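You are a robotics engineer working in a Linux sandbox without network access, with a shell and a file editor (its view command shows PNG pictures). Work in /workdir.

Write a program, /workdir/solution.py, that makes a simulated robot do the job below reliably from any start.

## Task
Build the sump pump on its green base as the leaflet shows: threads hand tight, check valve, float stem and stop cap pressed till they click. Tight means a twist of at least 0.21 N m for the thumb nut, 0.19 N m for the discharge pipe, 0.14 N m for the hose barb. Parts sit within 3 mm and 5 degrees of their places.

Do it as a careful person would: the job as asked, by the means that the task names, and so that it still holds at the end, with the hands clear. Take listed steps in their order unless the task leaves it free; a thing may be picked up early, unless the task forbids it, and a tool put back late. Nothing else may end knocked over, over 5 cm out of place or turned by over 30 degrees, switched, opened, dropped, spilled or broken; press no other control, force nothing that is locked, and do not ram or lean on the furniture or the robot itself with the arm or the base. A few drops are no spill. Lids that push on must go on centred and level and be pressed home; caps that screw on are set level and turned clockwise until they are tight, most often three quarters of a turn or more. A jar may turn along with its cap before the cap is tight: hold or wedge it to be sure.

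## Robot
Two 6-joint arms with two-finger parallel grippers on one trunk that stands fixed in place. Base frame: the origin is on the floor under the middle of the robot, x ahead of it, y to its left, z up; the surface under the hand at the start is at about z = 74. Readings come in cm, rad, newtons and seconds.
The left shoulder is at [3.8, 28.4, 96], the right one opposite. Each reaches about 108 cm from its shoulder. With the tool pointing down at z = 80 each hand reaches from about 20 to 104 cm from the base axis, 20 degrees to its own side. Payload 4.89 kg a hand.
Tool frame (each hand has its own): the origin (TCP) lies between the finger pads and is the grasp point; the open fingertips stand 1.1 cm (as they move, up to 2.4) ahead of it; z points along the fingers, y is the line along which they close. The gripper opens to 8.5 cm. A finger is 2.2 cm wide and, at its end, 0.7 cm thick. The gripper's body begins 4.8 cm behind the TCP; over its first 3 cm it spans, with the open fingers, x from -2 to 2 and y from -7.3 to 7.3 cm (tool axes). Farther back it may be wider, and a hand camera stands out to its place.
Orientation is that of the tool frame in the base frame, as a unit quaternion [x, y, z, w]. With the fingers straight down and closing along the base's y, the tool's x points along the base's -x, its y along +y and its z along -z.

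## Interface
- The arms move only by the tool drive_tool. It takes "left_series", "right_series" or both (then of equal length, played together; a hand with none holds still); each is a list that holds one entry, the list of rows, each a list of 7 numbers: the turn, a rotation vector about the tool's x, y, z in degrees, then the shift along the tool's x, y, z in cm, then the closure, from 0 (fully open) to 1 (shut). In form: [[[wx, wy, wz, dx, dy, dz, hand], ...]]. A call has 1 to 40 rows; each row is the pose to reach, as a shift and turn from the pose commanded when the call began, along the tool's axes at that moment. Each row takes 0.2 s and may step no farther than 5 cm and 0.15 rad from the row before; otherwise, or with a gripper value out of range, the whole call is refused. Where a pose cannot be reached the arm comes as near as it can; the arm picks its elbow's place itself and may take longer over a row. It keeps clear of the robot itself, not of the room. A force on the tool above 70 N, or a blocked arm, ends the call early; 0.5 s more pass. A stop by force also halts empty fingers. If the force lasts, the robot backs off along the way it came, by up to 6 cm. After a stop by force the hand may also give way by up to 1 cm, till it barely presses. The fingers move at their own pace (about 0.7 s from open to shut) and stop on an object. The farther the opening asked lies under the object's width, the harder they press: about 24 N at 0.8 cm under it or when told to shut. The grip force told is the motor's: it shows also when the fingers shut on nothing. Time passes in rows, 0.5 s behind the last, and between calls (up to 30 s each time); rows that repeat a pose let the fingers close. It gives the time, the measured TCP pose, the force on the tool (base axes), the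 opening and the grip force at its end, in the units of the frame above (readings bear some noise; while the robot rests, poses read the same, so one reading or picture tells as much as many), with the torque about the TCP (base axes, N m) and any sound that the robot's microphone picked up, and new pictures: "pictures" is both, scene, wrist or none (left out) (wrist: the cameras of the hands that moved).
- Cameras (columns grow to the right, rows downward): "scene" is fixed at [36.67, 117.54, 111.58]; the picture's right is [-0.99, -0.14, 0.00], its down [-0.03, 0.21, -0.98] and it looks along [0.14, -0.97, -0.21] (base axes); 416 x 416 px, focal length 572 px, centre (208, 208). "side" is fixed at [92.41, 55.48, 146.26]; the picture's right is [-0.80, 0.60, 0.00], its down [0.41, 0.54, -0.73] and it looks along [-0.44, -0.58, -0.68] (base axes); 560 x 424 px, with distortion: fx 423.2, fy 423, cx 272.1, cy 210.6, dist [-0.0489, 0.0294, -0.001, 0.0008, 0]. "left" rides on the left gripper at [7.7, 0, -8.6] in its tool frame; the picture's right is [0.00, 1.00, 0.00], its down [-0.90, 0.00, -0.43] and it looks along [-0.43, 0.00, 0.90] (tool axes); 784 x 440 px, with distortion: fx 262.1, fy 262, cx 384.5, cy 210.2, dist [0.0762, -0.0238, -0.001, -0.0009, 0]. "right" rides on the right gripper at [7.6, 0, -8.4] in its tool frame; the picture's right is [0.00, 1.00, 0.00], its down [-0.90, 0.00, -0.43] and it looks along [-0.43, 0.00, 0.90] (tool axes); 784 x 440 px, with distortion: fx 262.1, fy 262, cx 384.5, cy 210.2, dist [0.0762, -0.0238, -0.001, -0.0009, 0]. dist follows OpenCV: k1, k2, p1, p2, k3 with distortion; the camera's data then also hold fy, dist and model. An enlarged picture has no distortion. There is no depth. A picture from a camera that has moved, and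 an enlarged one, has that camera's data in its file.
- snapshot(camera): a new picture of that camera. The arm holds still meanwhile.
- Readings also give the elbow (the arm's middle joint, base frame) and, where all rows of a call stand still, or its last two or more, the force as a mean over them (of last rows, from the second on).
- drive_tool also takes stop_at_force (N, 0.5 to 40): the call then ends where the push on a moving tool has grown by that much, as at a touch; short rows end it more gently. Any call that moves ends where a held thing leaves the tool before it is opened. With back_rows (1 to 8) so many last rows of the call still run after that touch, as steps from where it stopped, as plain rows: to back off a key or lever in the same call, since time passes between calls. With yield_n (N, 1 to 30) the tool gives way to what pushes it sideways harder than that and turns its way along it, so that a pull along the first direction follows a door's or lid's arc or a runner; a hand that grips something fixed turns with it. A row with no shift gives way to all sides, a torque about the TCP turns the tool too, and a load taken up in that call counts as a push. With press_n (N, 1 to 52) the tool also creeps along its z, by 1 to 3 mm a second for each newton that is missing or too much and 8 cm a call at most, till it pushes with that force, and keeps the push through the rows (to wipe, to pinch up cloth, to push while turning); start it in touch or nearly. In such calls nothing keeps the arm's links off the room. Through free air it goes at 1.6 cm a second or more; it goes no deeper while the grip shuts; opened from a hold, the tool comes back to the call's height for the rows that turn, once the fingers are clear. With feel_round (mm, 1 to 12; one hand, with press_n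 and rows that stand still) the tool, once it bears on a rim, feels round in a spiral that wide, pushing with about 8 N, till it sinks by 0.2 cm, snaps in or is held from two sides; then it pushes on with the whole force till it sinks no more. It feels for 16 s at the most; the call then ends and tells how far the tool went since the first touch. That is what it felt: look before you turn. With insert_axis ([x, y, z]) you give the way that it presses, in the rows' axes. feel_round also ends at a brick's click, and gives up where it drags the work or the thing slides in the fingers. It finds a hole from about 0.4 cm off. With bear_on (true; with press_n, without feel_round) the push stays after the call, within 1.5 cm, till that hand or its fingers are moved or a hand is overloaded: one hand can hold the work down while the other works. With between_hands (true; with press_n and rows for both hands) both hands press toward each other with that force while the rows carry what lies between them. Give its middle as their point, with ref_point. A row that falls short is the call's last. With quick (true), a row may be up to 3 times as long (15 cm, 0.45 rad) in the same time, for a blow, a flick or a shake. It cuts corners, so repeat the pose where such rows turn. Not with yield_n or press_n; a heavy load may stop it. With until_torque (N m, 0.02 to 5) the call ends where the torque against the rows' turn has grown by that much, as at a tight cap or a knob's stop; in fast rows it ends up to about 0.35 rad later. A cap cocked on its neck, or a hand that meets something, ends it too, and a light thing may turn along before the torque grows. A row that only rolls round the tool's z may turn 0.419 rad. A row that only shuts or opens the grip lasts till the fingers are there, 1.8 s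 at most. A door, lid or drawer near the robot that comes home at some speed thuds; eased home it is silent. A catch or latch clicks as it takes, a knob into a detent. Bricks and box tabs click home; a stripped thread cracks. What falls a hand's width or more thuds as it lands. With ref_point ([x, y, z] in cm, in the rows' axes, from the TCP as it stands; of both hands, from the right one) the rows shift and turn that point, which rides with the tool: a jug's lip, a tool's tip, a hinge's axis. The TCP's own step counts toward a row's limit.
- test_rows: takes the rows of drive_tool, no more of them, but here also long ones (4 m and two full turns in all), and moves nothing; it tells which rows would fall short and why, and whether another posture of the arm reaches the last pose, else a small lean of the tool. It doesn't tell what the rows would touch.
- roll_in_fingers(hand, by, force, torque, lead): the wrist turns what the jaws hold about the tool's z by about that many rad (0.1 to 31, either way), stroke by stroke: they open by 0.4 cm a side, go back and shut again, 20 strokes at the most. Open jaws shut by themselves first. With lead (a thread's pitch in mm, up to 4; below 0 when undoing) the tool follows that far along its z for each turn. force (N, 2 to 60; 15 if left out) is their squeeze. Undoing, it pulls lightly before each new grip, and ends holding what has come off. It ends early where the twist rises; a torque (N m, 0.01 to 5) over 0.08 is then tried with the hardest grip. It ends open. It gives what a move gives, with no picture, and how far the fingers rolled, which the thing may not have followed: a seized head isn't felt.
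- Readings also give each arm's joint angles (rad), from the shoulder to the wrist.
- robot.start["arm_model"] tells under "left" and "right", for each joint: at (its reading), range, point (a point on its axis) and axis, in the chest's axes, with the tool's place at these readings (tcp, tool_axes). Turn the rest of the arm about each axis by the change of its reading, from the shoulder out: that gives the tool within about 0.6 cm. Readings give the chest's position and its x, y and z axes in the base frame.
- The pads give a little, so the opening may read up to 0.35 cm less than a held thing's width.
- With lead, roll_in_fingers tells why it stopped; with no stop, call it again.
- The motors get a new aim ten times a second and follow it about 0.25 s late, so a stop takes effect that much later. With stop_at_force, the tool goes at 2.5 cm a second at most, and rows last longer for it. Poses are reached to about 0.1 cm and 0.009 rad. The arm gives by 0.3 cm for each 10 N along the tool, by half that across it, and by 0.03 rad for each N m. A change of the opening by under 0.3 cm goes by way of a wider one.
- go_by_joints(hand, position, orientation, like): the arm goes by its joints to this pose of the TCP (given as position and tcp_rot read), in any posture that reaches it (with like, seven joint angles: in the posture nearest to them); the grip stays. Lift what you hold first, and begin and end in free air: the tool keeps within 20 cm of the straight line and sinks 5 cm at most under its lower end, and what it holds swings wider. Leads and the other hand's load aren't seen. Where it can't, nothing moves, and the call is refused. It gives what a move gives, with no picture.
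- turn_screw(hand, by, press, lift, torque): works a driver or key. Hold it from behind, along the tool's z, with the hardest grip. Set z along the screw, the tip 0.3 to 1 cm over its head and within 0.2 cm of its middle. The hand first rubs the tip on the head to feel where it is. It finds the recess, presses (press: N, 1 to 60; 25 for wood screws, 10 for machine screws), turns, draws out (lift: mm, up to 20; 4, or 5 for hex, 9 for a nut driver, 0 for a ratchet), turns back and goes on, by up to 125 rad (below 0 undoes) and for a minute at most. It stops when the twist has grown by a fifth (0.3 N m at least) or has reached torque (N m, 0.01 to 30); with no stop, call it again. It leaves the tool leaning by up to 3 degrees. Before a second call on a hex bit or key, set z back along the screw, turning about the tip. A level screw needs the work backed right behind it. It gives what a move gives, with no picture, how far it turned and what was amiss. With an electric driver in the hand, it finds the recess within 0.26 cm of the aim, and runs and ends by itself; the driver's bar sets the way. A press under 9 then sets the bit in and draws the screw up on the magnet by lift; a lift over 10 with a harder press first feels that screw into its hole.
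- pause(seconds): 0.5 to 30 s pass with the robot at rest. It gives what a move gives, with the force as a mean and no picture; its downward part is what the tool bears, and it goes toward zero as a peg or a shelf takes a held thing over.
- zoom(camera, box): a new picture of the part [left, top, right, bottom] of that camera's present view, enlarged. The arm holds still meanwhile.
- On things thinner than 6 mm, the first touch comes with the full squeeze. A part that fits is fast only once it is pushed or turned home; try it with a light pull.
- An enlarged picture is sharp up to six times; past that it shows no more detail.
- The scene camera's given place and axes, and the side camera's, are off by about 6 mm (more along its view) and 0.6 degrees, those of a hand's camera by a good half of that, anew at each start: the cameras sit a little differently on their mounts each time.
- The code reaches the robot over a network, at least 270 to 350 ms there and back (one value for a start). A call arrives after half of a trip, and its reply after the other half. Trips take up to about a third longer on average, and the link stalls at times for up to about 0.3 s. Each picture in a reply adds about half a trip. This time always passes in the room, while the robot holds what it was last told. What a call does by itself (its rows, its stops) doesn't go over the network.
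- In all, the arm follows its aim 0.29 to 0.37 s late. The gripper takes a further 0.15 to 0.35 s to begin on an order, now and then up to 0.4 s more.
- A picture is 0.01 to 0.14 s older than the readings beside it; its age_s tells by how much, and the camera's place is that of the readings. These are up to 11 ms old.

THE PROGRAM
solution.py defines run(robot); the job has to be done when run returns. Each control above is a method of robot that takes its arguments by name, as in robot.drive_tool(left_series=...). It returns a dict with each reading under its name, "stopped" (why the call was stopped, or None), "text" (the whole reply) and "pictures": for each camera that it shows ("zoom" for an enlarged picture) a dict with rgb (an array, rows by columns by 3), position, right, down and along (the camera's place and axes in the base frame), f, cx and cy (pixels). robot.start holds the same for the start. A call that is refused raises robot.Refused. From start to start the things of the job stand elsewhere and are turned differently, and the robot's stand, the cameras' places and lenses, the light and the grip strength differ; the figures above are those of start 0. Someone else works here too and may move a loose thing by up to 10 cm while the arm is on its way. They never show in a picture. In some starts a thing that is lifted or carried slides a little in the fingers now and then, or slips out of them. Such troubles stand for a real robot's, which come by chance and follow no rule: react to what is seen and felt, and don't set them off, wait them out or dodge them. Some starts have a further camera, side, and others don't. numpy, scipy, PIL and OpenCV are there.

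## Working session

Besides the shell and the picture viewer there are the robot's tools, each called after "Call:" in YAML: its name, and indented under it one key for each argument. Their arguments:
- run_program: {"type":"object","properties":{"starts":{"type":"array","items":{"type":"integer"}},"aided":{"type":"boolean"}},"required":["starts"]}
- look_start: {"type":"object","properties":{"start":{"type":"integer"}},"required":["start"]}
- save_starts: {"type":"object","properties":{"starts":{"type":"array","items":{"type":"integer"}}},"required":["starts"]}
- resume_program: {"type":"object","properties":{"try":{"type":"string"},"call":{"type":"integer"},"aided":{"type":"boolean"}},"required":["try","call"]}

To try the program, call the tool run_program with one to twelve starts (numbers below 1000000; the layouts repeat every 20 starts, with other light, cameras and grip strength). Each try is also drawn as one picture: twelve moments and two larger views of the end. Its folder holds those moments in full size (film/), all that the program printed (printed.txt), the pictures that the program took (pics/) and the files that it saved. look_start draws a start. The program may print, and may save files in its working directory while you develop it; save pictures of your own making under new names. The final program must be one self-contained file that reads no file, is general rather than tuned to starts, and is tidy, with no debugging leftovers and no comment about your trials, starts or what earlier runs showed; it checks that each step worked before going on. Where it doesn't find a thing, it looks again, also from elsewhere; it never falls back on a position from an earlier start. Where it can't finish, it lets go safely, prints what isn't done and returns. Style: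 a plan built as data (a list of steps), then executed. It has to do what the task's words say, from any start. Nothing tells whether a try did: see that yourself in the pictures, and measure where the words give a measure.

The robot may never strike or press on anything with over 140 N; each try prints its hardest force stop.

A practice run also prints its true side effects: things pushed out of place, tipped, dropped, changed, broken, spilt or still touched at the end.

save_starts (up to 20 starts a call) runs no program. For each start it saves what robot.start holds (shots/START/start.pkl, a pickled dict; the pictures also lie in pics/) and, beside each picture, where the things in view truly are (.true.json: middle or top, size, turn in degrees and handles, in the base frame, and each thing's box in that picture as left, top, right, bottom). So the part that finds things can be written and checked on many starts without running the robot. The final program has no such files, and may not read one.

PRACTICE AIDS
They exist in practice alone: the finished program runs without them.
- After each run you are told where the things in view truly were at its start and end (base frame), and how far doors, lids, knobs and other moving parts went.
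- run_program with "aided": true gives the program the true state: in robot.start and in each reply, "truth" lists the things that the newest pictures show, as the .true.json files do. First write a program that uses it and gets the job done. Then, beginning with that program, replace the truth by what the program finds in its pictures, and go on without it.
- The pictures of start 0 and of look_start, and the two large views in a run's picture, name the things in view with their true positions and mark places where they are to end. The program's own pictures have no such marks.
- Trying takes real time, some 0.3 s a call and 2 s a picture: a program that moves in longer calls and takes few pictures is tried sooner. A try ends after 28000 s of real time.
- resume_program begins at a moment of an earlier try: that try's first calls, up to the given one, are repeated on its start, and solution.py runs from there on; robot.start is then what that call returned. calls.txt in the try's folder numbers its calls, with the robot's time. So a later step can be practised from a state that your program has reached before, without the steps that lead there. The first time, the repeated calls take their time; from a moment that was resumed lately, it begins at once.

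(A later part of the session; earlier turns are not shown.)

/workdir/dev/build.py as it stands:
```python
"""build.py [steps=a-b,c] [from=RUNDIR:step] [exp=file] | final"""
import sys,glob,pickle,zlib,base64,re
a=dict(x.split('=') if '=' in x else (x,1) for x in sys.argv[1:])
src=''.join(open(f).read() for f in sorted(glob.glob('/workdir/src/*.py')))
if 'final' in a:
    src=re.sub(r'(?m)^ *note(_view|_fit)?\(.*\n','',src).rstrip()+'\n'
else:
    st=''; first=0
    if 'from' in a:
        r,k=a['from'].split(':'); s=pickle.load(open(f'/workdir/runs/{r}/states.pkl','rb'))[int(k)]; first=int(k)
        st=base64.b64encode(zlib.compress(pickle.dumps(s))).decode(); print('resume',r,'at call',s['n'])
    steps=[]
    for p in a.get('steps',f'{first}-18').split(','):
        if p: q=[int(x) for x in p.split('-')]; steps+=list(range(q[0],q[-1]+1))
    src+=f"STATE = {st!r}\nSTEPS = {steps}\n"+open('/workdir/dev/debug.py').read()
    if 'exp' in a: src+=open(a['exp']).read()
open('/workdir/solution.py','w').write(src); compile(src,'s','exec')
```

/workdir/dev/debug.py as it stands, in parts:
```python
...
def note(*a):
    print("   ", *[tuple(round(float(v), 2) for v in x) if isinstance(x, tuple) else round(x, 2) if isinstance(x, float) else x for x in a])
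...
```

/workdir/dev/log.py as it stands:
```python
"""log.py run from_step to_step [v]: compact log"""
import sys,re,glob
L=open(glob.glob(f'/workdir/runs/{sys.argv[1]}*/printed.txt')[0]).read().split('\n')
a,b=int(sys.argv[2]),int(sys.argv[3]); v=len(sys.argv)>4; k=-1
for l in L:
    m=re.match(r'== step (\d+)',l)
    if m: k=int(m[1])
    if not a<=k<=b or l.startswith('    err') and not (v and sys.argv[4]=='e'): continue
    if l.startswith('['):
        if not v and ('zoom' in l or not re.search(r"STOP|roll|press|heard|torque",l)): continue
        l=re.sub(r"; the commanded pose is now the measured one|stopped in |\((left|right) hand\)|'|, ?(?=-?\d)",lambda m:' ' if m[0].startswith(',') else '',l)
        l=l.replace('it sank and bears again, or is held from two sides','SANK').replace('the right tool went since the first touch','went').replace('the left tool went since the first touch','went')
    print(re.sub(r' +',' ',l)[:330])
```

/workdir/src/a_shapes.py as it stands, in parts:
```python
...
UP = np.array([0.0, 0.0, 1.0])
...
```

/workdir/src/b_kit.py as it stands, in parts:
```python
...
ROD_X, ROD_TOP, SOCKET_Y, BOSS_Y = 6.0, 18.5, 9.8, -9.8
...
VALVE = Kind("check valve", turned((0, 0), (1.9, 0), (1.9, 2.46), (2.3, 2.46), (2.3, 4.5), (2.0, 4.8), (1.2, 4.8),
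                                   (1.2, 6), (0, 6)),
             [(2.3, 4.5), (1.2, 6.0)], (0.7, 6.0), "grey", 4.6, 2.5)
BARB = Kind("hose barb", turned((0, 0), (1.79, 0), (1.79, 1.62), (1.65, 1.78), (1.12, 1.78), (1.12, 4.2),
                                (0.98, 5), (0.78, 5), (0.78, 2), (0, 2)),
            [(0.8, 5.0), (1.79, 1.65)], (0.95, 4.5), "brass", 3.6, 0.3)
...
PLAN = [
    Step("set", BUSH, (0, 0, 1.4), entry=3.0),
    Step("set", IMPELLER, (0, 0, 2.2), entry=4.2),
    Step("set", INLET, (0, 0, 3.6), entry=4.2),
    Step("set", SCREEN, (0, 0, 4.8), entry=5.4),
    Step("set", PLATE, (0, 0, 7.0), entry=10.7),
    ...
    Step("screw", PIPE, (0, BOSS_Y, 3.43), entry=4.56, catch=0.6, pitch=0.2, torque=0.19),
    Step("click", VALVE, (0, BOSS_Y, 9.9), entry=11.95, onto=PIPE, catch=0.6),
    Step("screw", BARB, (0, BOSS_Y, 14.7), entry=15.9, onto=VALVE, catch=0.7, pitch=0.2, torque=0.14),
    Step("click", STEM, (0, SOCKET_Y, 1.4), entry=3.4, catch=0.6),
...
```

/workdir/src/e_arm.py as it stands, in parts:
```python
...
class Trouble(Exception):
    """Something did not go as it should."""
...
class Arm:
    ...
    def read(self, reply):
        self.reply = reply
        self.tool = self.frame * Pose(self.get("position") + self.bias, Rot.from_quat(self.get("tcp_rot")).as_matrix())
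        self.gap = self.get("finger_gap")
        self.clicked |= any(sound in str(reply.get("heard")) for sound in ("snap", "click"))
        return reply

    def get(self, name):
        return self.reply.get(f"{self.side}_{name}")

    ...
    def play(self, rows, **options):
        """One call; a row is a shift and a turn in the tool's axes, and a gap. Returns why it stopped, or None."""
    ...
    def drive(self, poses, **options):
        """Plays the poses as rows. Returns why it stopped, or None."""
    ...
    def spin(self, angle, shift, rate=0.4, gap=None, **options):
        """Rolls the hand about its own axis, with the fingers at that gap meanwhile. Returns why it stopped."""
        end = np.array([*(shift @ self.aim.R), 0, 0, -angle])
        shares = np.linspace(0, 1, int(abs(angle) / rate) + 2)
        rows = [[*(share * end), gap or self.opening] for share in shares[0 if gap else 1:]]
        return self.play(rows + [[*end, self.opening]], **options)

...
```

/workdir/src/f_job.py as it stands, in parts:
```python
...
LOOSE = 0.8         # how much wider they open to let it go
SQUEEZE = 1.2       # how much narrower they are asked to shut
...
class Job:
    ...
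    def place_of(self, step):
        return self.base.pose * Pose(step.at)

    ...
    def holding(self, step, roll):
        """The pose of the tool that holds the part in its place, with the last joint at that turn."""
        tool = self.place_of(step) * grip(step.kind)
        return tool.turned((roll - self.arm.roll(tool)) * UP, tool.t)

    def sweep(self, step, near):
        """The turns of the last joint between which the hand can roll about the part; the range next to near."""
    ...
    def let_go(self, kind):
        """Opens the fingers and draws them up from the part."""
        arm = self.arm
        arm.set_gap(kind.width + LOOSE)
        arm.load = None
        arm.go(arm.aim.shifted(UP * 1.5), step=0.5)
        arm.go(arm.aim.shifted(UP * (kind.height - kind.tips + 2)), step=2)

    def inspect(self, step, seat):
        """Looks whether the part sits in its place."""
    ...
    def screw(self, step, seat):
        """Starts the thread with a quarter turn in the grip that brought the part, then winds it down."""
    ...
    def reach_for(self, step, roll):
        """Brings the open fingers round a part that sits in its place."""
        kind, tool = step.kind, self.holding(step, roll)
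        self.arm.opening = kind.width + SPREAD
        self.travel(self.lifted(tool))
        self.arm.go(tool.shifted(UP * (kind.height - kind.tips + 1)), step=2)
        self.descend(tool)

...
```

```bash
cd /workdir; python dev/log.py 017 12 14 v | grep -v "zoom" | sed -e 's/STOP stopped in //; s/the torque grew by the amount asked/TQ/' | awk '/^ stroke/{next} {print}' | sed -e 's/ drive r//; s/p=\[[0-9.]* -[0-9.]* /z=/' | cut -c1-140 | awk 'NR<=62'; grep -c . runs/017_start0/printed.txt; grep "stroke\|tight\|== " runs/017_start0/printed.txt | tr -s ' ' | sed 's/ stroke //; s/twist //; s/height //' | tr '\n' '|'
```

```text
== step 12 discharge pipe after call 32, real 159
 choose right 0.16 take 45.0 leave 60.0 lean 0.0 slack 33.4 21.7 room 4.02 4.95
[33] t=102.5 8 z=97.88] F=[0.1 -0.1 -1.0] M=[0.04 0.03 0.0] gap=4.04/0.1 (21.0s)
 look discharge pipe 0.7 [0.02 0. 0. ]
[35] t=104.8 4 z=86.99] F=[-0.9 -0.4 0.8] M=[0.01 -0.01 -0.01] gap=4.04/0.0 (1.9s)
 look discharge pipe 0.81 [0.01 0.05 0. ]
[37] t=108.7 12 {stop_at_force: 5} z=82.44] F=[0.2 0.8 0.3] M=[-0.02 -0.01 -0.01] gap=4.04/0.0 (2.3s)
[38] t=110.1 2 {stop_at_force: 5} z=82.14] F=[-0.6 -0.6 1.0] M=[0.0 0.02 -0.01] gap=4.04/0.1 (1.7s)
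[39] t=111.8 2 z=82.16] F=[-0.07 -0.01 0.56] M=[-0.03 0.01 0.0] gap=2.66/23.7 (1.4s)
 look discharge pipe 0.54 [-0.03 0.04 0. ]
 held [ 0.05 0.02 -0.04]
[41] t=115.5 11 z=103.79] F=[0.1 -0.2 -0.6] M=[0.01 0.0 0.02] gap=2.66/23.4 (3.8s)
 in hand 0.69 0.8 moved [ 0.06 0.02 -0.09] [-0.25 0.11 0. ]
[43] t=119.7 13 z=88.3] F=[0.4 0.3 0.0] M=[-0.04 -0.01 -0.01] gap=2.66/23.7 (4.5s)
 in hand 0.61 0.72 moved [ 0.08 -0. -0.06] [-0.06 0.36 -0. ]
 seat 0.64 364 [0.08 0.01 0. ]
[45] t=122.2 4 z=87.3] F=[0.3 0.3 -1.3] M=[0.0 -0.01 -0.01] gap=2.66/23.7 (2.4s)
[46] t=123.5 2 z=87.17] F=[-0.5 0.6 -0.3] M=[0.02 -0.04 -0.02] gap=2.66/24.0 (2.3s)
 over [-0.01 -0.07 1.58]
[47] t=125.8 9 {stop_at_force: 8} z=86.19] F=[-0.3 3.0 1.0] M=[0.03 -0.07 0.01] gap=2.66/23.9 STOP row 7 : force; ROW (2.5s)
 lowered [-0.03 0.04 0.6 ]
[48] t=129.6 14 {until_torque: 0.19} z=86.12] F=[3.2 3.5 -0.5] M=[-0.04 0.05 0.01] gap=2.66/23.4 (3.7s)
 sweep [-2.8 2.8] [3.36 2.29 3.53 2.68 2.24 4.38 4.73 4.32 4.34 5.15 5.97 5.82 4.37 4.4 4.96]
[49] t=134.7 12 z=86.19] F=[0.2 4.1 0.0] M=[0.1 -0.02 0.02] gap=2.66/22.9 (3.6s)
[50] t=138.7 15 {until_torque: 0.133} z=86.01] F=[-0.6 2.6 -0.2] M=[-0.05 0.0 0.04] gap=2.66/23.7 (5.4s)
[51] t=144.0 17 z=86.01] F=[0.1 1.3 0.5] M=[0.04 0.04 0.02] gap=2.66/23.6 (4.5s)
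[52] t=147.9 15 {until_torque: 0.133} z=85.84] F=[0.1 -0.1 2.9] M=[-0.04 0.03 -0.02] gap=2.66/23.8 (4.1s)
[53] t=153.3 17 z=85.81] F=[0.9 3.0 0.7] M=[0.02 0.03 0.06] gap=2.66/23.5 (3.9s)
[54] t=157.2 15 {until_torque: 0.133} z=85.63] F=[-0.2 1.4 1.6] M=[-0.02 0.0 0.04] gap=2.66/23.7 (8.1s)
[55] t=162.6 16 z=85.67] F=[-0.3 0.6 0.0] M=[0.04 0.03 0.05] gap=2.66/23.8 (6.6s)
[56] t=163.8 15 {until_torque: 0.133} z=85.66] F=[2.8 -0.8 -0.7] M=[0.05 0.06 -0.06] gap=2.59/23.2 STOP row 3 : TQ (2.8s)
[57] t=166.6 3 z=85.63] F=[-0.2 -3.6 0.3] M=[-0.06 -0.01 -0.06] gap=2.64/24.1 (3.8s)
[58] t=169.0 22 {until_torque: 0.247} z=85.62] F=[-0.2 -0.5 0.1] M=[0.02 0.01 -0.21] gap=2.64/24.0 STOP row 5 : TQ (5.4s)
[59] t=170.9 3 z=85.68] F=[-3.3 -2.0 0.7] M=[-0.02 0.03 -0.16] gap=2.64/23.1 (3.0s)
[60] t=172.6 22 {until_torque: 0.247} z=85.68] F=[-0.8 -0.7 0.1] M=[0.04 -0.03 -0.24] gap=2.61/23.7 STOP row 3 : TQ (3.4s)
[61] t=175.6 3 z=85.57] F=[-0.7 -0.5 0.0] M=[0.01 0.01 0.06] gap=2.63/23.4 (4.1s)
[62] t=177.1 22 {until_torque: 0.247} z=85.57] F=[-0.1 -0.3 -0.6] M=[0.05 -0.01 -0.25] gap=2.58/23.8 STOP row 3 : TQ (3.6s)
[63] t=179.8 3 z=85.58] F=[0.5 -1.0 -0.1] M=[0.0 -0.02 0.04] gap=2.65/24.7 (3.7s)
[64] t=181.6 22 {until_torque: 0.247} z=85.59] F=[0.5 -0.3 0.8] M=[0.02 0.03 -0.22] gap=2.58/23.6 STOP row 3 : TQ (3.1s)
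[65] t=183.8 3 z=85.62] F=[0.1 -3.9 0.5] M=[-0.05 -0.06 -0.18] gap=2.66/24.2 (3.2s)
[66] t=185.1 22 {until_torque: 0.247} z=85.62] F=[0.8 -0.2 -0.1] M=[-0.01 -0.02 -0.24] gap=2.66/24.1 STOP row 3 : TQ (2.4s)
[67] t=187.2 3 z=85.63] F=[-1.3 -3.3 0.4] M=[-0.02 -0.01 -0.19] gap=2.66/23.5 (3.7s)
[68] t=188.7 22 {until_torque: 0.247} z=85.63] F=[1.1 -1.6 0.8] M=[0.01 0.03 -0.26] gap=2.61/23.9 STOP row 3 : TQ (2.6s)
[69] t=190.8 3 z=85.64] F=[-1.1 -2.8 0.6] M=[0.0 0.03 -0.17] gap=2.64/23.5 (3.4s)
[70] t=192.3 22 {until_torque: 0.247} z=85.64] F=[0.2 -1.0 -0.2] M=[0.04 0.01 -0.24] gap=2.59/23.4 STOP row 3 : TQ (2.5s)
[71] t=194.2 3 z=85.64] F=[-0.7 -2.7 2.7] M=[-0.04 0.02 -0.16] gap=2.64/23.9 (3.0s)
[72] t=195.7 22 {until_torque: 0.247} z=85.62] F=[0.4 -0.2 0.1] M=[0.0 -0.03 -0.26] gap=2.6/23.6 STOP row 3 : TQ (2.7s)
[73] t=197.8 3 z=85.62] F=[2.5 1.3 0.9] M=[0.05 -0.03 -0.23] gap=2.64/23.6 (4.5s)
[74] t=199.4 22 {until_torque: 0.247} z=85.64] F=[0.3 -0.4 0.1] M=[-0.03 -0.02 -0.25] gap=2.6/23.9 STOP row 3 : TQ (3.7s)
[75] t=202.2 3 z=85.64] F=[0.2 -0.5 -0.6] M=[-0.01 0.03 0.03] gap=2.65/23.4 (4.6s)
[76] t=203.9 22 {until_torque: 0.247} z=85.62] F=[-0.2 -1.3 1.0] M=[0.0 -0.06 -0.2] gap=2.59/24.0 STOP row 3 : TQ (3.6s)
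[77] t=206.1 3 z=85.64] F=[0.6 0.1 -0.2] M=[0.01 0.0 -0.3] gap=2.64/24.0 (3.6s)
[78] t=207.6 22 {until_torque: 0.247} z=85.62] F=[0.2 0.3 -0.5] M=[0.02 -0.02 -0.26] gap=2.61/24.0 STOP row 3 : TQ (3.1s)
[79] t=210.6 3 z=85.63] F=[-0.7 0.4 0.6] M=[-0.02 0.0 0.01] gap=2.65/23.5 (4.4s)
[80] t=211.9 22 {until_torque: 0.247} z=85.63] F=[-0.2 0.2 -0.1] M=[-0.02 0.01 -0.26] gap=2.65/23.5 STOP row 3 : TQ (2.5s)
[81] t=213.8 3 z=85.64] F=[-0.3 0.2 -0.6] M=[0.02 0.02 -0.13] gap=2.65/23.4 (2.2s)
[82] t=215.2 22 {until_torque: 0.247} z=85.64] F=[2.2 -0.1 0.4] M=[-0.05 -0.02 -0.28] gap=2.65/23.4 STOP row 3 : TQ (2.0s)
[83] t=217.3 3 z=85.64] F=[-0.6 -2.5 0.6] M=[-0.04 0.0 -0.19] gap=2.65/23.5 (2.8s)
[84] t=218.8 22 {until_torque: 0.247} z=85.64] F=[0.4 -0.3 -0.3] M=[0.01 0.0 -0.27] gap=2.62/23.8 STOP row 3 : TQ (2.9s)
[85] t=220.9 3 z=85.65] F=[-0.5 -0.5 -0.3] M=[0.01 0.0 -0.22] gap=2.65/23.9 (3.3s)
[86] t=222.4 22 {until_torque: 0.247} z=85.64] F=[0.1 0.0 0.1] M=[-0.01 0.01 -0.24] gap=2.59/24.0 STOP row 3 : TQ (2.4s)
[87] t=224.5 3 z=85.65] F=[-2.9 -1.3 0.3] M=[0.01 -0.01 -0.21] gap=2.63/23.8 (3.1s)
711
== step 12 discharge pipe after call 32, real 159|5.59 0.04 0.55|5.6 -0.02 0.37|5.59 0.04 0.19|0.29 -0.06 0.02|0.22 -0.21 0.01|0.11 -0.24 0|0.1 -0.25 0|0.13 -0.22 0|0.04 -0.24 0|0.08 -0.26 0|0.07 -0.24 0|0.08 -0.26 0|0.11 -0.25 0|0.13 -0.2 0|0.1 -0.26 0|0.03 -0.26 0|0.05 -0.28 0|0.08 -0.27 0|0.09 -0.24 0|0.09 -0.29 0|0.07 -0.24 0|0.07 -0.24 0|0.1 -0.23 0|0.02 -0.21 0|0.09 -0.23 0|0.1 -0.2 0|0.07 -0.28 0|0.09 -0.27 0|0.09 -0.28 0|0.12 -0.3 0|0.01 -0.26 0|0.1 -0.26 0|0.08 -0.27 0|0.11 -0.29 0|0.12 -0.28 0|0.08 -0.27 0|0.08 -0.25 0|0.07 -0.29 0|0.09 -0.25 0|0.09 -0.27 0|0.08 -0.25 0|0.09 -0.25 0|0.09 -0.26 0|0.09 -0.26 0|0.07 -0.24 0|0.08 -0.27 0|0.08 -0.24 0|0.04 -0.25 0|0.08 -0.26 0|0.11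 -0.21 0|0.08 -0.26 0|0.13 -0.24 0|0.13 -0.28 0|0.02 -0.25 0|0.04 -0.24 0|0.1 -0.26 0|0.08 -0.24 0|0.09 -0.26 0|0.04 -0.24 0|0.08 -0.28 0|0.08 -0.27 0|0.08 -0.26 0|0.03 -0.22 0|0.09 -0.27 0|0.08 -0.28 0|0.08 -0.23 0|0.09 -0.3 0|0.02 -0.25 0|0.1 -0.29 0|0.09 -0.27 0|0.09 -0.24 0|0.09 -0.25 0| tight False|== step 13 check valve after call 196, real 642|== step 14 hose barb after call 220, real 693|5.59 -0.02 0.65|5.6 0.01 0.47|5.6 0.07 0.29|0.32 -0.01 0.12|0.46 -0.11 0.11|0.74 -0.13 0.09|1.19 0.15 0.07|0.26 -0.16 0.03|0.17 -0.15 0.02|0.03 -0.16 0.02|0.05 -0.14 0.01|0.03 -0.2 0.01|0.06 -0.18 0.01|0.2 -0.19 0.01|1.18 0.12 0.0|0.62 -0.21 0|1.19 0.15 0|1.12 -0.2 0|0.5 -0.14 0|0.13 -0.12 0|0.51 -0.16 0|1.18 0.16 0| tight True|== end after call 291, real 1095|
```

```bash
cd /workdir; cat > dev/ed.py <<'E'
def sub(path, old, new, count=1):
    path='/workdir/src/'+path
    s=open(path).read(); assert old in s, (path, old[:60]); open(path,'w').write(s.replace(old,new,count))
def between(path, a, b, new):
    path='/workdir/src/'+path
    s=open(path).read(); i=s.index(a); j=s.index(b,i+1) if b else len(s); open(path,'w').write(s[:i]+new+s[j:])
E
python - <<'E'
exec(open('dev/ed.py').read())
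between('e_arm.py','    def spin(','    def true_eye','''    def spin(self, angle, shift, rate=0.4, then=None, **options):
        """Rolls the hand about its own axis, and then sets the fingers to a gap. Returns why it stopped, or None."""
        end = np.array([*(shift @ self.aim.R), 0, 0, -angle])
        rows = [[*(share * end), self.opening] for share in np.linspace(0, 1, int(abs(angle) / rate) + 2)[1:]]
        self.opening = self.opening if then is None else then
        return self.play(rows + [[*end, self.opening]], **options)

    def set_gap(self, gap):
        """Opens or shuts the fingers, and waits till they are there or press on something."""
        self.opening = gap
        for _ in range(3):
            before = self.gap
            self.drive([self.aim] * 2)
            if abs(self.gap - max(gap, 0)) < 0.25 or gap < before and self.get("finger_force") > 5:
                break

''')
between('f_job.py','    def wind(','    def screw(','''    def regrip(self, kind, roll, centre):
        """Lets go of a part that sits fast, and grips it anew with the last joint at that turn."""
        arm = self.arm
        arm.set_gap(kind.width + LOOSE)
        arm.spin(roll - arm.roll(arm.aim), centre - arm.aim.t, then=kind.width - SQUEEZE)
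        if arm.get("finger_force") < 15:
            arm.set_gap(arm.opening)
        if not -0.45 < arm.gap - kind.width < 0.3:
            raise Trouble(f"the fingers lost the {kind.name}")

    def wind(self, step, centre, height, angle):
        """Turns the part by strokes of the wrist, that far at most. Returns whether it became tight.

        The last strokes are short and slow; the fingers slip in them before the thread can come to harm.
        """
        arm, slow, firm = self.arm, False, 0
        low, high = self.sweep(step, arm.roll(arm.aim))
        roll = low
        while angle > 0.3 and firm < 2:
            if roll - low < 0.45:
                self.regrip(step.kind, high, centre + height * UP)
                roll = high
            stroke = min(roll - low, angle, 0.5 if slow else np.inf)
            sink = step.pitch * stroke / (2 * np.pi)
            if slow:
                stopped = arm.spin(-stroke, -sink * UP, 0.12)
            else:
                stopped = arm.spin(-stroke, -(sink + 0.05) * UP, until_torque=0.11)
            twist = arm.get("moment")[2]
            firm = firm + 1 if slow and twist > 1.05 * step.torque else 0
            slow = bool(stopped) or twist > 0.08
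            done, roll = roll - arm.roll(arm.aim), arm.roll(arm.aim)
            note("stroke", done, "twist", twist, "height", height)
            angle -= max(done, 0.3)
            height = max(height - sink * done / stroke, 0)
            centre = centre + 0.006 * np.array(arm.get("contact_force")) * (1, 1, 0)
        return firm == 2

''')
E
cat > /tmp/exp.py <<'E'
def after(job, robot):
    step = PLAN[14]; arm = job.arm
    job.reach_for(step, 2.8)
    centre = job.holding(step, 0).t + 0.1 * UP
    def series(name, n, ang, rate, push=0, **o):
        job.regrip(BARB, 2.8, centre)
        if push: arm.spin(-0.01, -push * UP)
        out = []
        for _ in range(n):
            s = arm.spin(-ang, 0 * UP, rate, **o)
            out.append((arm.get('moment')[2], arm.get('contact_force')[2], 'S' if s else ''))
        print('EXP', name, np.mean([o[0] for o in out]).round(3), out)
    series('slow', 8, 0.3, 0.06)
    r = robot.pause(seconds=2); print('EXP', r['text'])
    series('push', 8, 0.3, 0.06, push=0.35)
    series('fast', 3, 1.6, 0.4)
    series('fast0.2', 3, 1.6, 0.4, until_torque=0.2)
    series('fast0.25', 3, 1.6, 0.4, until_torque=0.25)
    series('slow', 6, 0.3, 0.06)
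    job.let_go(BARB)
    job.built.pop(); job.inspect(step, job.place_of(step))
E
python dev/build.py steps=12-14 exp=/tmp/exp.py
```

```text
(no output)
```

Call:
run_program:
  starts: [0,21]

```text
start 0: the program ran to its end; ended at 435 s after 178 calls; force stops 0; side effects: none; picture: runs/018_start0/film.png
truly, at the start (base frame, cm): thrust bush middle [67.7, 16.4, 74.4], turned -15.0 degrees; impeller middle [49.4, 16.8, 78.2], turned -104.0 degrees; inlet plate middle [63.1, 27.2, 75.3], turned -83.0 degrees; intake screen middle [48.6, 27.2, 75.4], turned -88.0 degrees; seal plate middle [77.2, 20.9, 75.4], turned -3.0 degrees; shaft seal middle [79.6, 5.6, 74.6], turned 17.0 degrees; pump motor middle [49.9, -13.0, 79.0], turned 177.0 degrees; pump yoke middle [46.2, 1.5, 74.5], turned -8.0 degrees; float spacer middle [54.3, -5.4, 75.5], turned -157.0 degrees; float middle [45.0, -26.3, 76.5], turned 81.0 degrees; thumb nut middle [54.6, 4.5, 74.7], turned -58.0 degrees; thumb nut middle [79.2, -0.7, 74.7], turned 118.0 degrees; discharge pipe middle [60.1, -19.5, 78.2], turned -71.0 degrees; check valve middle [53.0, -22.6, 77.0], turned -70.0 degrees; hose barb middle [76.0, -17.5, 76.5], turned 3.0 degrees; float stem middle [73.1, -25.0, 82.3], turned -74.0 degrees
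truly, at the end (base frame, cm): thrust bush middle [67.7, 16.4, 74.4], turned -15.0 degrees; impeller middle [49.4, 16.8, 78.2], turned -104.0 degrees; inlet plate middle [63.1, 27.2, 75.3], turned -83.0 degrees; intake screen middle [48.6, 27.2, 75.4], turned -88.0 degrees; seal plate middle [77.2, 20.9, 75.4], turned -3.0 degrees; shaft seal middle [79.6, 5.6, 74.6], turned 17.0 degrees; pump motor middle [49.9, -13.0, 79.0], turned 177.0 degrees; pump yoke middle [46.2, 1.5, 74.5], turned -8.0 degrees; float spacer middle [54.3, -5.4, 75.5], turned -157.0 degrees; float middle [45.0, -26.3, 76.5], turned 81.0 degrees; thumb nut middle [54.6, 4.5, 74.7], turned -58.0 degrees; thumb nut middle [79.2, -0.7, 74.7], turned 118.0 degrees; discharge pipe middle [67.5, -9.3, 81.7], turned -56.0 degrees; check valve middle [67.5, -9.3, 87.0], turned 111.0 degrees; hose barb middle [67.6, -9.2, 91.3], turned -152.0 degrees; float stem middle [73.1, -25.0, 82.3], turned -74.0 degrees
-9.34, 91.25] F=[-2.0, -1.4, 0.3] M=[-0.02, 0.13, 0.17] gap=3.57/24.2   (8.0s)
    err [ 0.06 -0.04 -0.  ] [0.09 0.4  0.45]
[165] t=404.6 drive r 6 {'until_torque': 0.25} p=[67.57, -9.34, 91.27] F=[-0.7, -0.5, -0.1] M=[-0.06, 0.02, 0.13] gap=3.57/23.9   (5.5s)
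    err [ 0.11 -0.04  0.02] [0.12 0.11 0.32]
[166] t=406.7 drive r 6 {'until_torque': 0.25} p=[67.49, -9.28, 91.24] F=[1.0, -0.2, 0.3] M=[-0.02, 0.0, 0.12] gap=3.57/23.5   (4.8s)
    err [ 0.03  0.02 -0.01] [0.09 0.08 0.55]
EXP fast0.25 0.14 [(0.17, 0.3, ''), (0.13, -0.1, ''), (0.12, 0.3, '')]
[167] t=408.4 drive r 2  p=[67.49, -9.28, 91.24] F=[0.25, 0.22, -0.27] M=[0.0, 0.0, -0.02] gap=4.36/0.0   (2.8s)
    err [ 0.03  0.02 -0.01] [0.09 0.08 0.06]
[168] t=413.0 drive r 13  p=[67.46, -9.35, 91.21] F=[0.6, 0.2, 0.4] M=[-0.03, 0.01, 0.02] gap=3.55/23.4   (5.6s)
    err [ 0.   -0.05 -0.04] [ 0.23 -0.    0.42]
[169] t=415.3 drive r 7  p=[67.6, -9.3, 91.23] F=[-3.0, -3.0, 2.3] M=[-0.26, 0.03, 0.16] gap=3.55/24.2   (5.1s)
    err [ 0.14 -0.   -0.02] [-0.19  0.26  0.43]
[170] t=417.6 drive r 7  p=[67.6, -9.33, 91.24] F=[-1.4, -1.4, -0.1] M=[-0.11, 0.08, 0.16] gap=3.55/24.1   (4.6s)
    err [ 0.14 -0.03 -0.01] [-0.    0.36  0.32]
[171] t=419.9 drive r 7  p=[67.55, -9.39, 91.23] F=[0.3, 0.0, 0.2] M=[-0.05, -0.03, 0.16] gap=3.55/23.9   (3.4s)
    err [ 0.1  -0.09 -0.02] [0.21 0.15 0.19]
[172] t=422.3 drive r 7  p=[67.51, -9.3, 91.22] F=[0.2, -1.1, -0.3] M=[-0.04, 0.04, 0.11] gap=3.55/23.9   (4.7s)
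    err [ 0.05 -0.   -0.03] [0.32 0.05 0.38]
[173] t=425.5 drive r 7  p=[67.53, -9.25, 91.25] F=[-0.4, -0.9, -0.2] M=[0.01, 0.0, 0.16] gap=3.55/23.2   (5.8s)
    err [ 0.07  0.05 -0.  ] [0.08 0.24 0.31]
[174] t=427.8 drive r 7  p=[67.58, -9.27, 91.28] F=[-2.6, -0.5, -0.1] M=[0.0, 0.14, 0.17] gap=3.55/23.6   (4.7s)
    err [0.12 0.03 0.03] [0.31 0.53 0.43]
EXP slow 0.153 [(0.16, 2.3, ''), (0.16, -0.1, ''), (0.16, 0.2, ''), (0.11, -0.3, ''), (0.16, -0.2, ''), (0.17, -0.1, '')]
[175] t=430.4 drive r 2  p=[67.64, -9.27, 91.26] F=[-0.44, -0.03, -0.52] M=[-0.02, 0.01, -0.03] gap=4.35/0.0   (3.6s)
    err [0.18 0.03 0.01] [ 0.32 -0.04 -0.05]
[176] t=432.2 drive r 4  p=[67.54, -9.4, 92.83] F=[-0.3, 0.3, -0.4] M=[0.02, 0.03, -0.02] gap=4.35/0.1   (1.8s)
    err [ 0.09 -0.1   0.08] [ 0.32 -0.04 -0.05]
[177] t=434.1 drive r 5  p=[67.62, -9.49, 99.53] F=[0.9, -0.2, 0.0] M=[0.0, 0.05, -0.02] gap=4.35/0.0   (2.3s)
    err [ 0.17 -0.19  0.08] [ 0.32 -0.04 -0.05]
[178] zoom v32 (1.8s)
    inspect (0.76, 452.0) [0.12 0.05 0.31] 0.69

start 21: the program ran to its end; ended at 445 s after 186 calls; force stops 0; side effects: none; picture: runs/018_start21/film.png
truly, at the start (base frame, cm): thrust bush middle [52.8, 11.0, 74.4], turned -99.0 degrees; impeller middle [43.0, 9.6, 78.2], turned 0.0 degrees; inlet plate middle [58.7, 21.1, 75.3], turned -83.0 degrees; intake screen middle [44.0, 22.1, 75.4], turned -17.0 degrees; seal plate middle [71.9, 14.9, 75.4], turned -90.0 degrees; shaft seal middle [49.4, -7.4, 74.6], turned -64.0 degrees; pump motor middle [41.6, -17.1, 79.0], turned -94.0 degrees; pump yoke middle [40.5, -3.2, 74.5], turned 160.0 degrees; float spacer middle [65.2, -19.3, 75.5], turned 61.0 degrees; float middle [42.7, -27.0, 76.5], turned -84.0 degrees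; thumb nut middle [73.5, -1.1, 74.7], turned 3.0 degrees; thumb nut middle [52.3, -33.2, 74.7], turned -81.0 degrees; discharge pipe middle [56.8, -25.5, 78.2], turned -85.0 degrees; check valve middle [50.0, -27.2, 77.0], turned -94.0 degrees; hose barb middle [75.9, -20.7, 76.5], turned 113.0 degrees; float stem middle [64.7, -27.1, 82.3], turned -79.0 degrees
truly, at the end (base frame, cm): thrust bush middle [52.8, 11.0, 74.4], turned -99.0 degrees; impeller middle [43.0, 9.6, 78.2], turned 0.0 degrees; inlet plate middle [58.7, 21.1, 75.3], turned -83.0 degrees; intake screen middle [44.0, 22.1, 75.4], turned -17.0 degrees; seal plate middle [71.9, 14.9, 75.4], turned -90.0 degrees; shaft seal middle [49.4, -7.4, 74.6], turned -64.0 degrees; pump motor middle [41.6, -17.1, 79.0], turned -94.0 degrees; pump yoke middle [40.5, -3.2, 74.5], turned 160.0 degrees; float spacer middle [65.2, -19.3, 75.5], turned 61.0 degrees; float middle [42.7, -27.0, 76.5], turned -84.0 degrees; thumb nut middle [73.5, -1.1, 74.7], turned 3.0 degrees; thumb nut middle [52.3, -33.2, 74.7], turned -81.0 degrees; discharge pipe middle [62.4, -14.3, 81.7], turned -71.0 degrees; check valve middle [62.5, -14.3, 86.9], turned 113.0 degrees; hose barb middle [62.5, -14.3, 91.2], turned -34.0 degrees; float stem middle [64.7, -27.1, 82.3], turned -79.0 degrees
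 -0.32, 0.15] gap=3.5/37.6   (4.6s)
    err [-0.   -0.04  0.03] [ 0.13 -0.5  -0.13]
[173] t=416.8 drive r 6 {'until_torque': 0.25} p=[62.43, -14.36, 91.41] F=[1.7, -2.7, 0.1] M=[-0.16, -0.07, 0.19] gap=3.5/37.7   (4.5s)
    err [ 0.01 -0.09  0.06] [-0.1   0.24  0.01]
[174] t=418.9 drive r 6 {'until_torque': 0.25} p=[62.44, -14.33, 91.41] F=[-0.7, -1.9, 2.5] M=[-0.03, 0.02, 0.19] gap=3.5/38.1   (4.8s)
    err [ 0.02 -0.06  0.06] [ 0.25  0.06 -0.36]
EXP fast0.25 0.177 [(0.15, -0.6, ''), (0.19, 0.1, ''), (0.19, 2.5, '')]
[175] t=420.9 drive r 2  p=[62.44, -14.33, 91.41] F=[0.05, -0.09, 0.31] M=[0.0, 0.01, 0.01] gap=4.46/0.0   (2.6s)
    err [ 0.02 -0.06  0.06] [ 0.25  0.06 -0.36]
[176] t=425.2 drive r 13  p=[62.35, -14.29, 91.35] F=[0.8, 0.7, 0.6] M=[-0.04, -0.05, 0.02] gap=3.56/38.0   (5.5s)
    err [-0.07 -0.02  0.  ] [ 0.01  0.23 -0.24]
[177] t=427.5 drive r 7  p=[62.38, -14.25, 91.35] F=[-0.1, -4.2, 0.1] M=[-0.23, 0.03, 0.16] gap=3.56/37.9   (6.3s)
    err [-0.04  0.02  0.  ] [-0.11  0.02  0.19]
[178] t=429.9 drive r 7  p=[62.42, -14.27, 91.34] F=[0.0, -1.1, 1.7] M=[-0.01, -0.04, 0.17] gap=3.56/37.8   (5.9s)
    err [-0.   -0.   -0.01] [ 0.08  0.22 -0.05]
[179] t=432.2 drive r 7  p=[62.42, -14.27, 91.34] F=[0.3, -0.9, -0.3] M=[-0.03, -0.03, 0.18] gap=3.56/37.6   (5.6s)
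    err [-0.   -0.   -0.01] [0.16 0.05 0.15]
[180] t=434.5 drive r 7  p=[62.41, -14.26, 91.35] F=[2.2, -0.9, 0.0] M=[-0.03, -0.23, 0.19] gap=3.56/37.9   (5.3s)
    err [-0.01  0.01  0.  ] [ 0.18 -0.14 -0.23]
[181] t=436.8 drive r 7  p=[62.44, -14.27, 91.35] F=[3.1, 1.9, 1.0] M=[0.12, -0.14, 0.12] gap=3.56/37.4   (4.5s)
    err [ 0.02 -0.    0.  ] [ 0.32 -0.17  0.06]
[182] t=439.2 drive r 7  p=[62.49, -14.28, 91.35] F=[2.9, -1.0, 0.2] M=[-0.02, -0.23, 0.17] gap=3.56/37.6   (4.6s)
    err [ 0.07 -0.01  0.  ] [ 0.16 -0.03  0.23]
EXP slow 0.165 [(0.16, 0.1, ''), (0.17, 1.7, ''), (0.18, -0.3, ''), (0.19, 0.0, ''), (0.12, 1.0, ''), (0.17, 0.2, '')]
[183] t=440.9 drive r 2  p=[62.4, -14.26, 91.34] F=[1.21, -0.25, -0.36] M=[0.02, 0.02, 0.0] gap=4.44/0.1   (2.4s)
    err [-0.02  0.01 -0.01] [ 0.19  0.13 -0.18]
[184] t=442.7 drive r 4  p=[62.36, -14.26, 92.86] F=[0.2, -0.4, -0.3] M=[-0.01, -0.03, -0.03] gap=4.44/0.1   (1.5s)
    err [-0.06  0.01  0.01] [ 0.19  0.13 -0.18]
[185] t=444.6 drive r 5  p=[62.54, -14.31, 99.53] F=[-0.3, -0.2, 0.3] M=[0.0, 0.0, 0.01] gap=4.44/0.1   (1.6s)
    err [ 0.12 -0.04 -0.02] [ 0.19  0.13 -0.18]
[186] zoom v36 (1.4s)
    inspect (0.76, 460.0) [ 0.03 -0.06  0.3 ] 0.21
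```

```bash
cd /workdir; for r in 018_start0 018_start21; do grep "^EXP" runs/$r/printed.txt | cut -c1-230;  grep "stroke\|tight\|== \|inspect\|lowered\|pressed\|felt\|calibr" runs/$r/printed.txt | tr -s ' ' | sed 's/ stroke //; s/twist //; s/height //' | tr '\n' '|'; echo; done; grep -A22 "^EXP time" runs/018_start0/printed.txt | grep -i "right"
```

```text
EXP slow 0.161 [(0.14, 3.2, ''), (0.15, 3.7, ''), (0.17, 4.2, ''), (0.17, 3.3, ''), (0.17, 1.4, ''), (0.14, -0.3, ''), (0.19, -0.4, ''), (0.16, 1.1, '')]
EXP time_s: 340.6
EXP push 0.16 [(0.08, 3.7, ''), (0.17, 2.4, ''), (0.15, 2.6, ''), (0.18, 3.4, ''), (0.11, 2.5, ''), (0.19, 4.6, ''), (0.21, 4.3, ''), (0.19, 5.1, '')]
EXP fast 0.16 [(0.17, 2.9, ''), (0.15, -0.9, ''), (0.16, -0.8, '')]
EXP fast0.2 0.1 [(0.14, 0.1, ''), (0.09, -0.5, ''), (0.07, 0.3, '')]
EXP fast0.25 0.14 [(0.17, 0.3, ''), (0.13, -0.1, ''), (0.12, 0.3, '')]
EXP slow 0.153 [(0.16, 2.3, ''), (0.16, -0.1, ''), (0.16, 0.2, ''), (0.11, -0.3, ''), (0.16, -0.2, ''), (0.17, -0.1, '')]
 calibrated [67.42 0.59 73.82] 0.37 [-0.31 -0. 0.03 0. -0. -0.01] (0.78, 5398.0)| calibrated [67.59 0.57 73.86] -0.43 [-0.14 -0.24 -1.01 -0. -0.01 0. ] (0.75, 5209.0)|== step 12 discharge pipe after call 32, real 156| lowered [-0.04 0.03 0.61]|5.6 0.04 0.55|5.6 -0.01 0.37|5.6 0.08 0.19|0.22 -0.07 0.02|0.5 0.33 0.01|0.5 0.42 0| tight True| inspect (0.76, 424.0) [-0.07 -0.06 0.15] 0.24|== step 13 check valve after call 66, real 293| lowered [0.05 0.07 0.55]| pressed [ 0.06 0.07 -0. ]| inspect (0.91, 433.0) [0.02 0.05 0.1 ] 0.33|== step 14 hose barb after call 87, real 346| lowered [0.06 0.04 0.63]|5.6 0.04 0.65|5.6 0.01 0.47|5.6 0.02 0.29|0.27 -0.15 0.12|0.5 0.15 0.11|0.5 0.12 0.09|0.5 0.16 0.07|0.5 0.15 0.06| tight True| inspect (0.76, 455.0) [-0.03 -0.04 0.18] 0.5|== end after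 call 125, real 509| inspect (0.76, 452.0) [0.12 0.05 0.31] 0.69|
EXP slow 0.162 [(0.19, -0.1, ''), (0.15, -0.1, ''), (0.16, -0.5, ''), (0.16, -0.1, ''), (0.18, 0.0, ''), (0.15, 0.1, ''), (0.14, 1.0, ''), (0.17, 1.0, '')]
EXP time_s: 355.4
EXP push 0.175 [(0.18, 7.7, ''), (0.19, 9.3, ''), (0.2, 8.4, ''), (0.18, 9.0, ''), (0.16, 7.2, ''), (0.18, 7.6, ''), (0.15, 8.4, ''), (0.16, 8.0, '')]
EXP fast 0.177 [(0.21, -0.1, ''), (0.15, -0.3, ''), (0.17, 0.2, '')]
EXP fast0.2 0.2 [(0.22, 2.0, ''), (0.19, 1.3, ''), (0.19, 2.2, '')]
EXP fast0.25 0.177 [(0.15, -0.6, ''), (0.19, 0.1, ''), (0.19, 2.5, '')]
EXP slow 0.165 [(0.16, 0.1, ''), (0.17, 1.7, ''), (0.18, -0.3, ''), (0.19, 0.0, ''), (0.12, 1.0, ''), (0.17, 0.2, '')]
 calibrated [62.62 -4.49 73.99] -0.09 [ 0.2 0.29 0.39 0. -0.01 0. ] (0.8, 5407.0)| calibrated [62.48 -4.6 73.87] -0.41 [-0.18 0.5 -0.37 0. -0. 0.01] (0.79, 5355.0)|== step 12 discharge pipe after call 34, real 157| lowered [0. 0.01 0.59]|5.6 0.03 0.55|5.6 0.05 0.37|5.6 0.05 0.19|0.24 -0.19 0.02|0.5 0.53 0.01|0.5 0.42 0| tight True| inspect (0.82, 419.0) [-0.03 -0.03 0.11] 0.12|== step 13 check valve after call 67, real 286| lowered [0.11 0.01 0.56]| pressed [0.11 0.01 0.05]| inspect (0.93, 426.0) [ 0.06 -0.02 0.09] 0.12|== step 14 hose barb after call 88, real 340| lowered [-0. -0.06 0.66]|5.6 0.02 0.65|5.6 0.01 0.47|5.6 0.01 0.29|0.27 -0.14 0.12|0.5 0.17 0.11|0.5 0.18 0.09| tight True| inspect (0.77, 462.0) [-0.01 -0.06 0.25] 0.17|== end after call 133, real 513| inspect (0.76, 460.0) [ 0.03 -0.06 0.3 ] 0.21|
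right_position: [67.57, -9.36, 91.3]
right_tcp_rot: [-0.338, 0.941, 0.004, -0.002]
right_contact_force: [-2.6, -0.5, 0.5]
right_mean force: [-2.55, -0.08, 0.52]
right_moment: [0.01, 0.11, 0.12]
right_finger_gap: 3.53
right_finger_force: 23.8
right_joint angles: [0.291, 0.567, 0.0, 1.433, 1.995, 1.564, -0.398]
right_elbow: [27.65, -34.88, 131.9]
```

```bash
cd /workdir; python - <<'E'
exec(open('dev/ed.py').read())
between('f_job.py','    def wind(','    def screw(','''    def wind(self, step, centre, height, angle):
        """Turns the part by strokes of the wrist, that far at most. Returns whether it became tight.

        Once the thread bears, the strokes are short and slow, and the twist is read after each.
        """
        arm, twists = self.arm, []
        low, high = self.sweep(step, arm.roll(arm.aim))
        roll = low
        while angle > 0.3:
            if roll - low < 0.4:
                self.regrip(step.kind, high, centre + height * UP)
                roll = high
            stroke = np.clip(1.6 * step.torque - twists[-1], 0.12, 0.35) if twists else min(roll - low, angle)
            sink = step.pitch * stroke / (2 * np.pi)
            if twists:
                stopped = arm.spin(-stroke, -sink * UP, 0.1)
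            else:
                stopped = arm.spin(-stroke, -(sink + 0.05) * UP, until_torque=0.11)
            twists.append(arm.get("moment")[2])
            note("stroke", roll - arm.roll(arm.aim), "twist", twists[-1], "height", height)
            if any(np.mean(twists[-n:]) > step.torque + 0.055 / np.sqrt(n) for n in range(1, len(twists) + 1)):
                return True
            if not stopped and max(twists[-3:]) < 0.08 and len(twists) != 2:
                twists = []
            done, roll = roll - arm.roll(arm.aim), arm.roll(arm.aim)
            angle -= max(done, 0.3)
            height = max(height - sink * done / stroke, 0)
            centre = centre + 0.006 * np.array(arm.get("contact_force")) * (1, 1, 0)
        return False

''')
sub('b_kit.py','(0, BOSS_Y, 9.9), entry=11.95','(0, BOSS_Y, 9.93), entry=11.93')
sub('b_kit.py','(0, BOSS_Y, 14.7), entry=15.9, onto=VALVE, catch=0.7','(0, BOSS_Y, 14.73), entry=15.93, onto=VALVE, catch=0.6')
E
python dev/build.py
```

```text
(no output)
```

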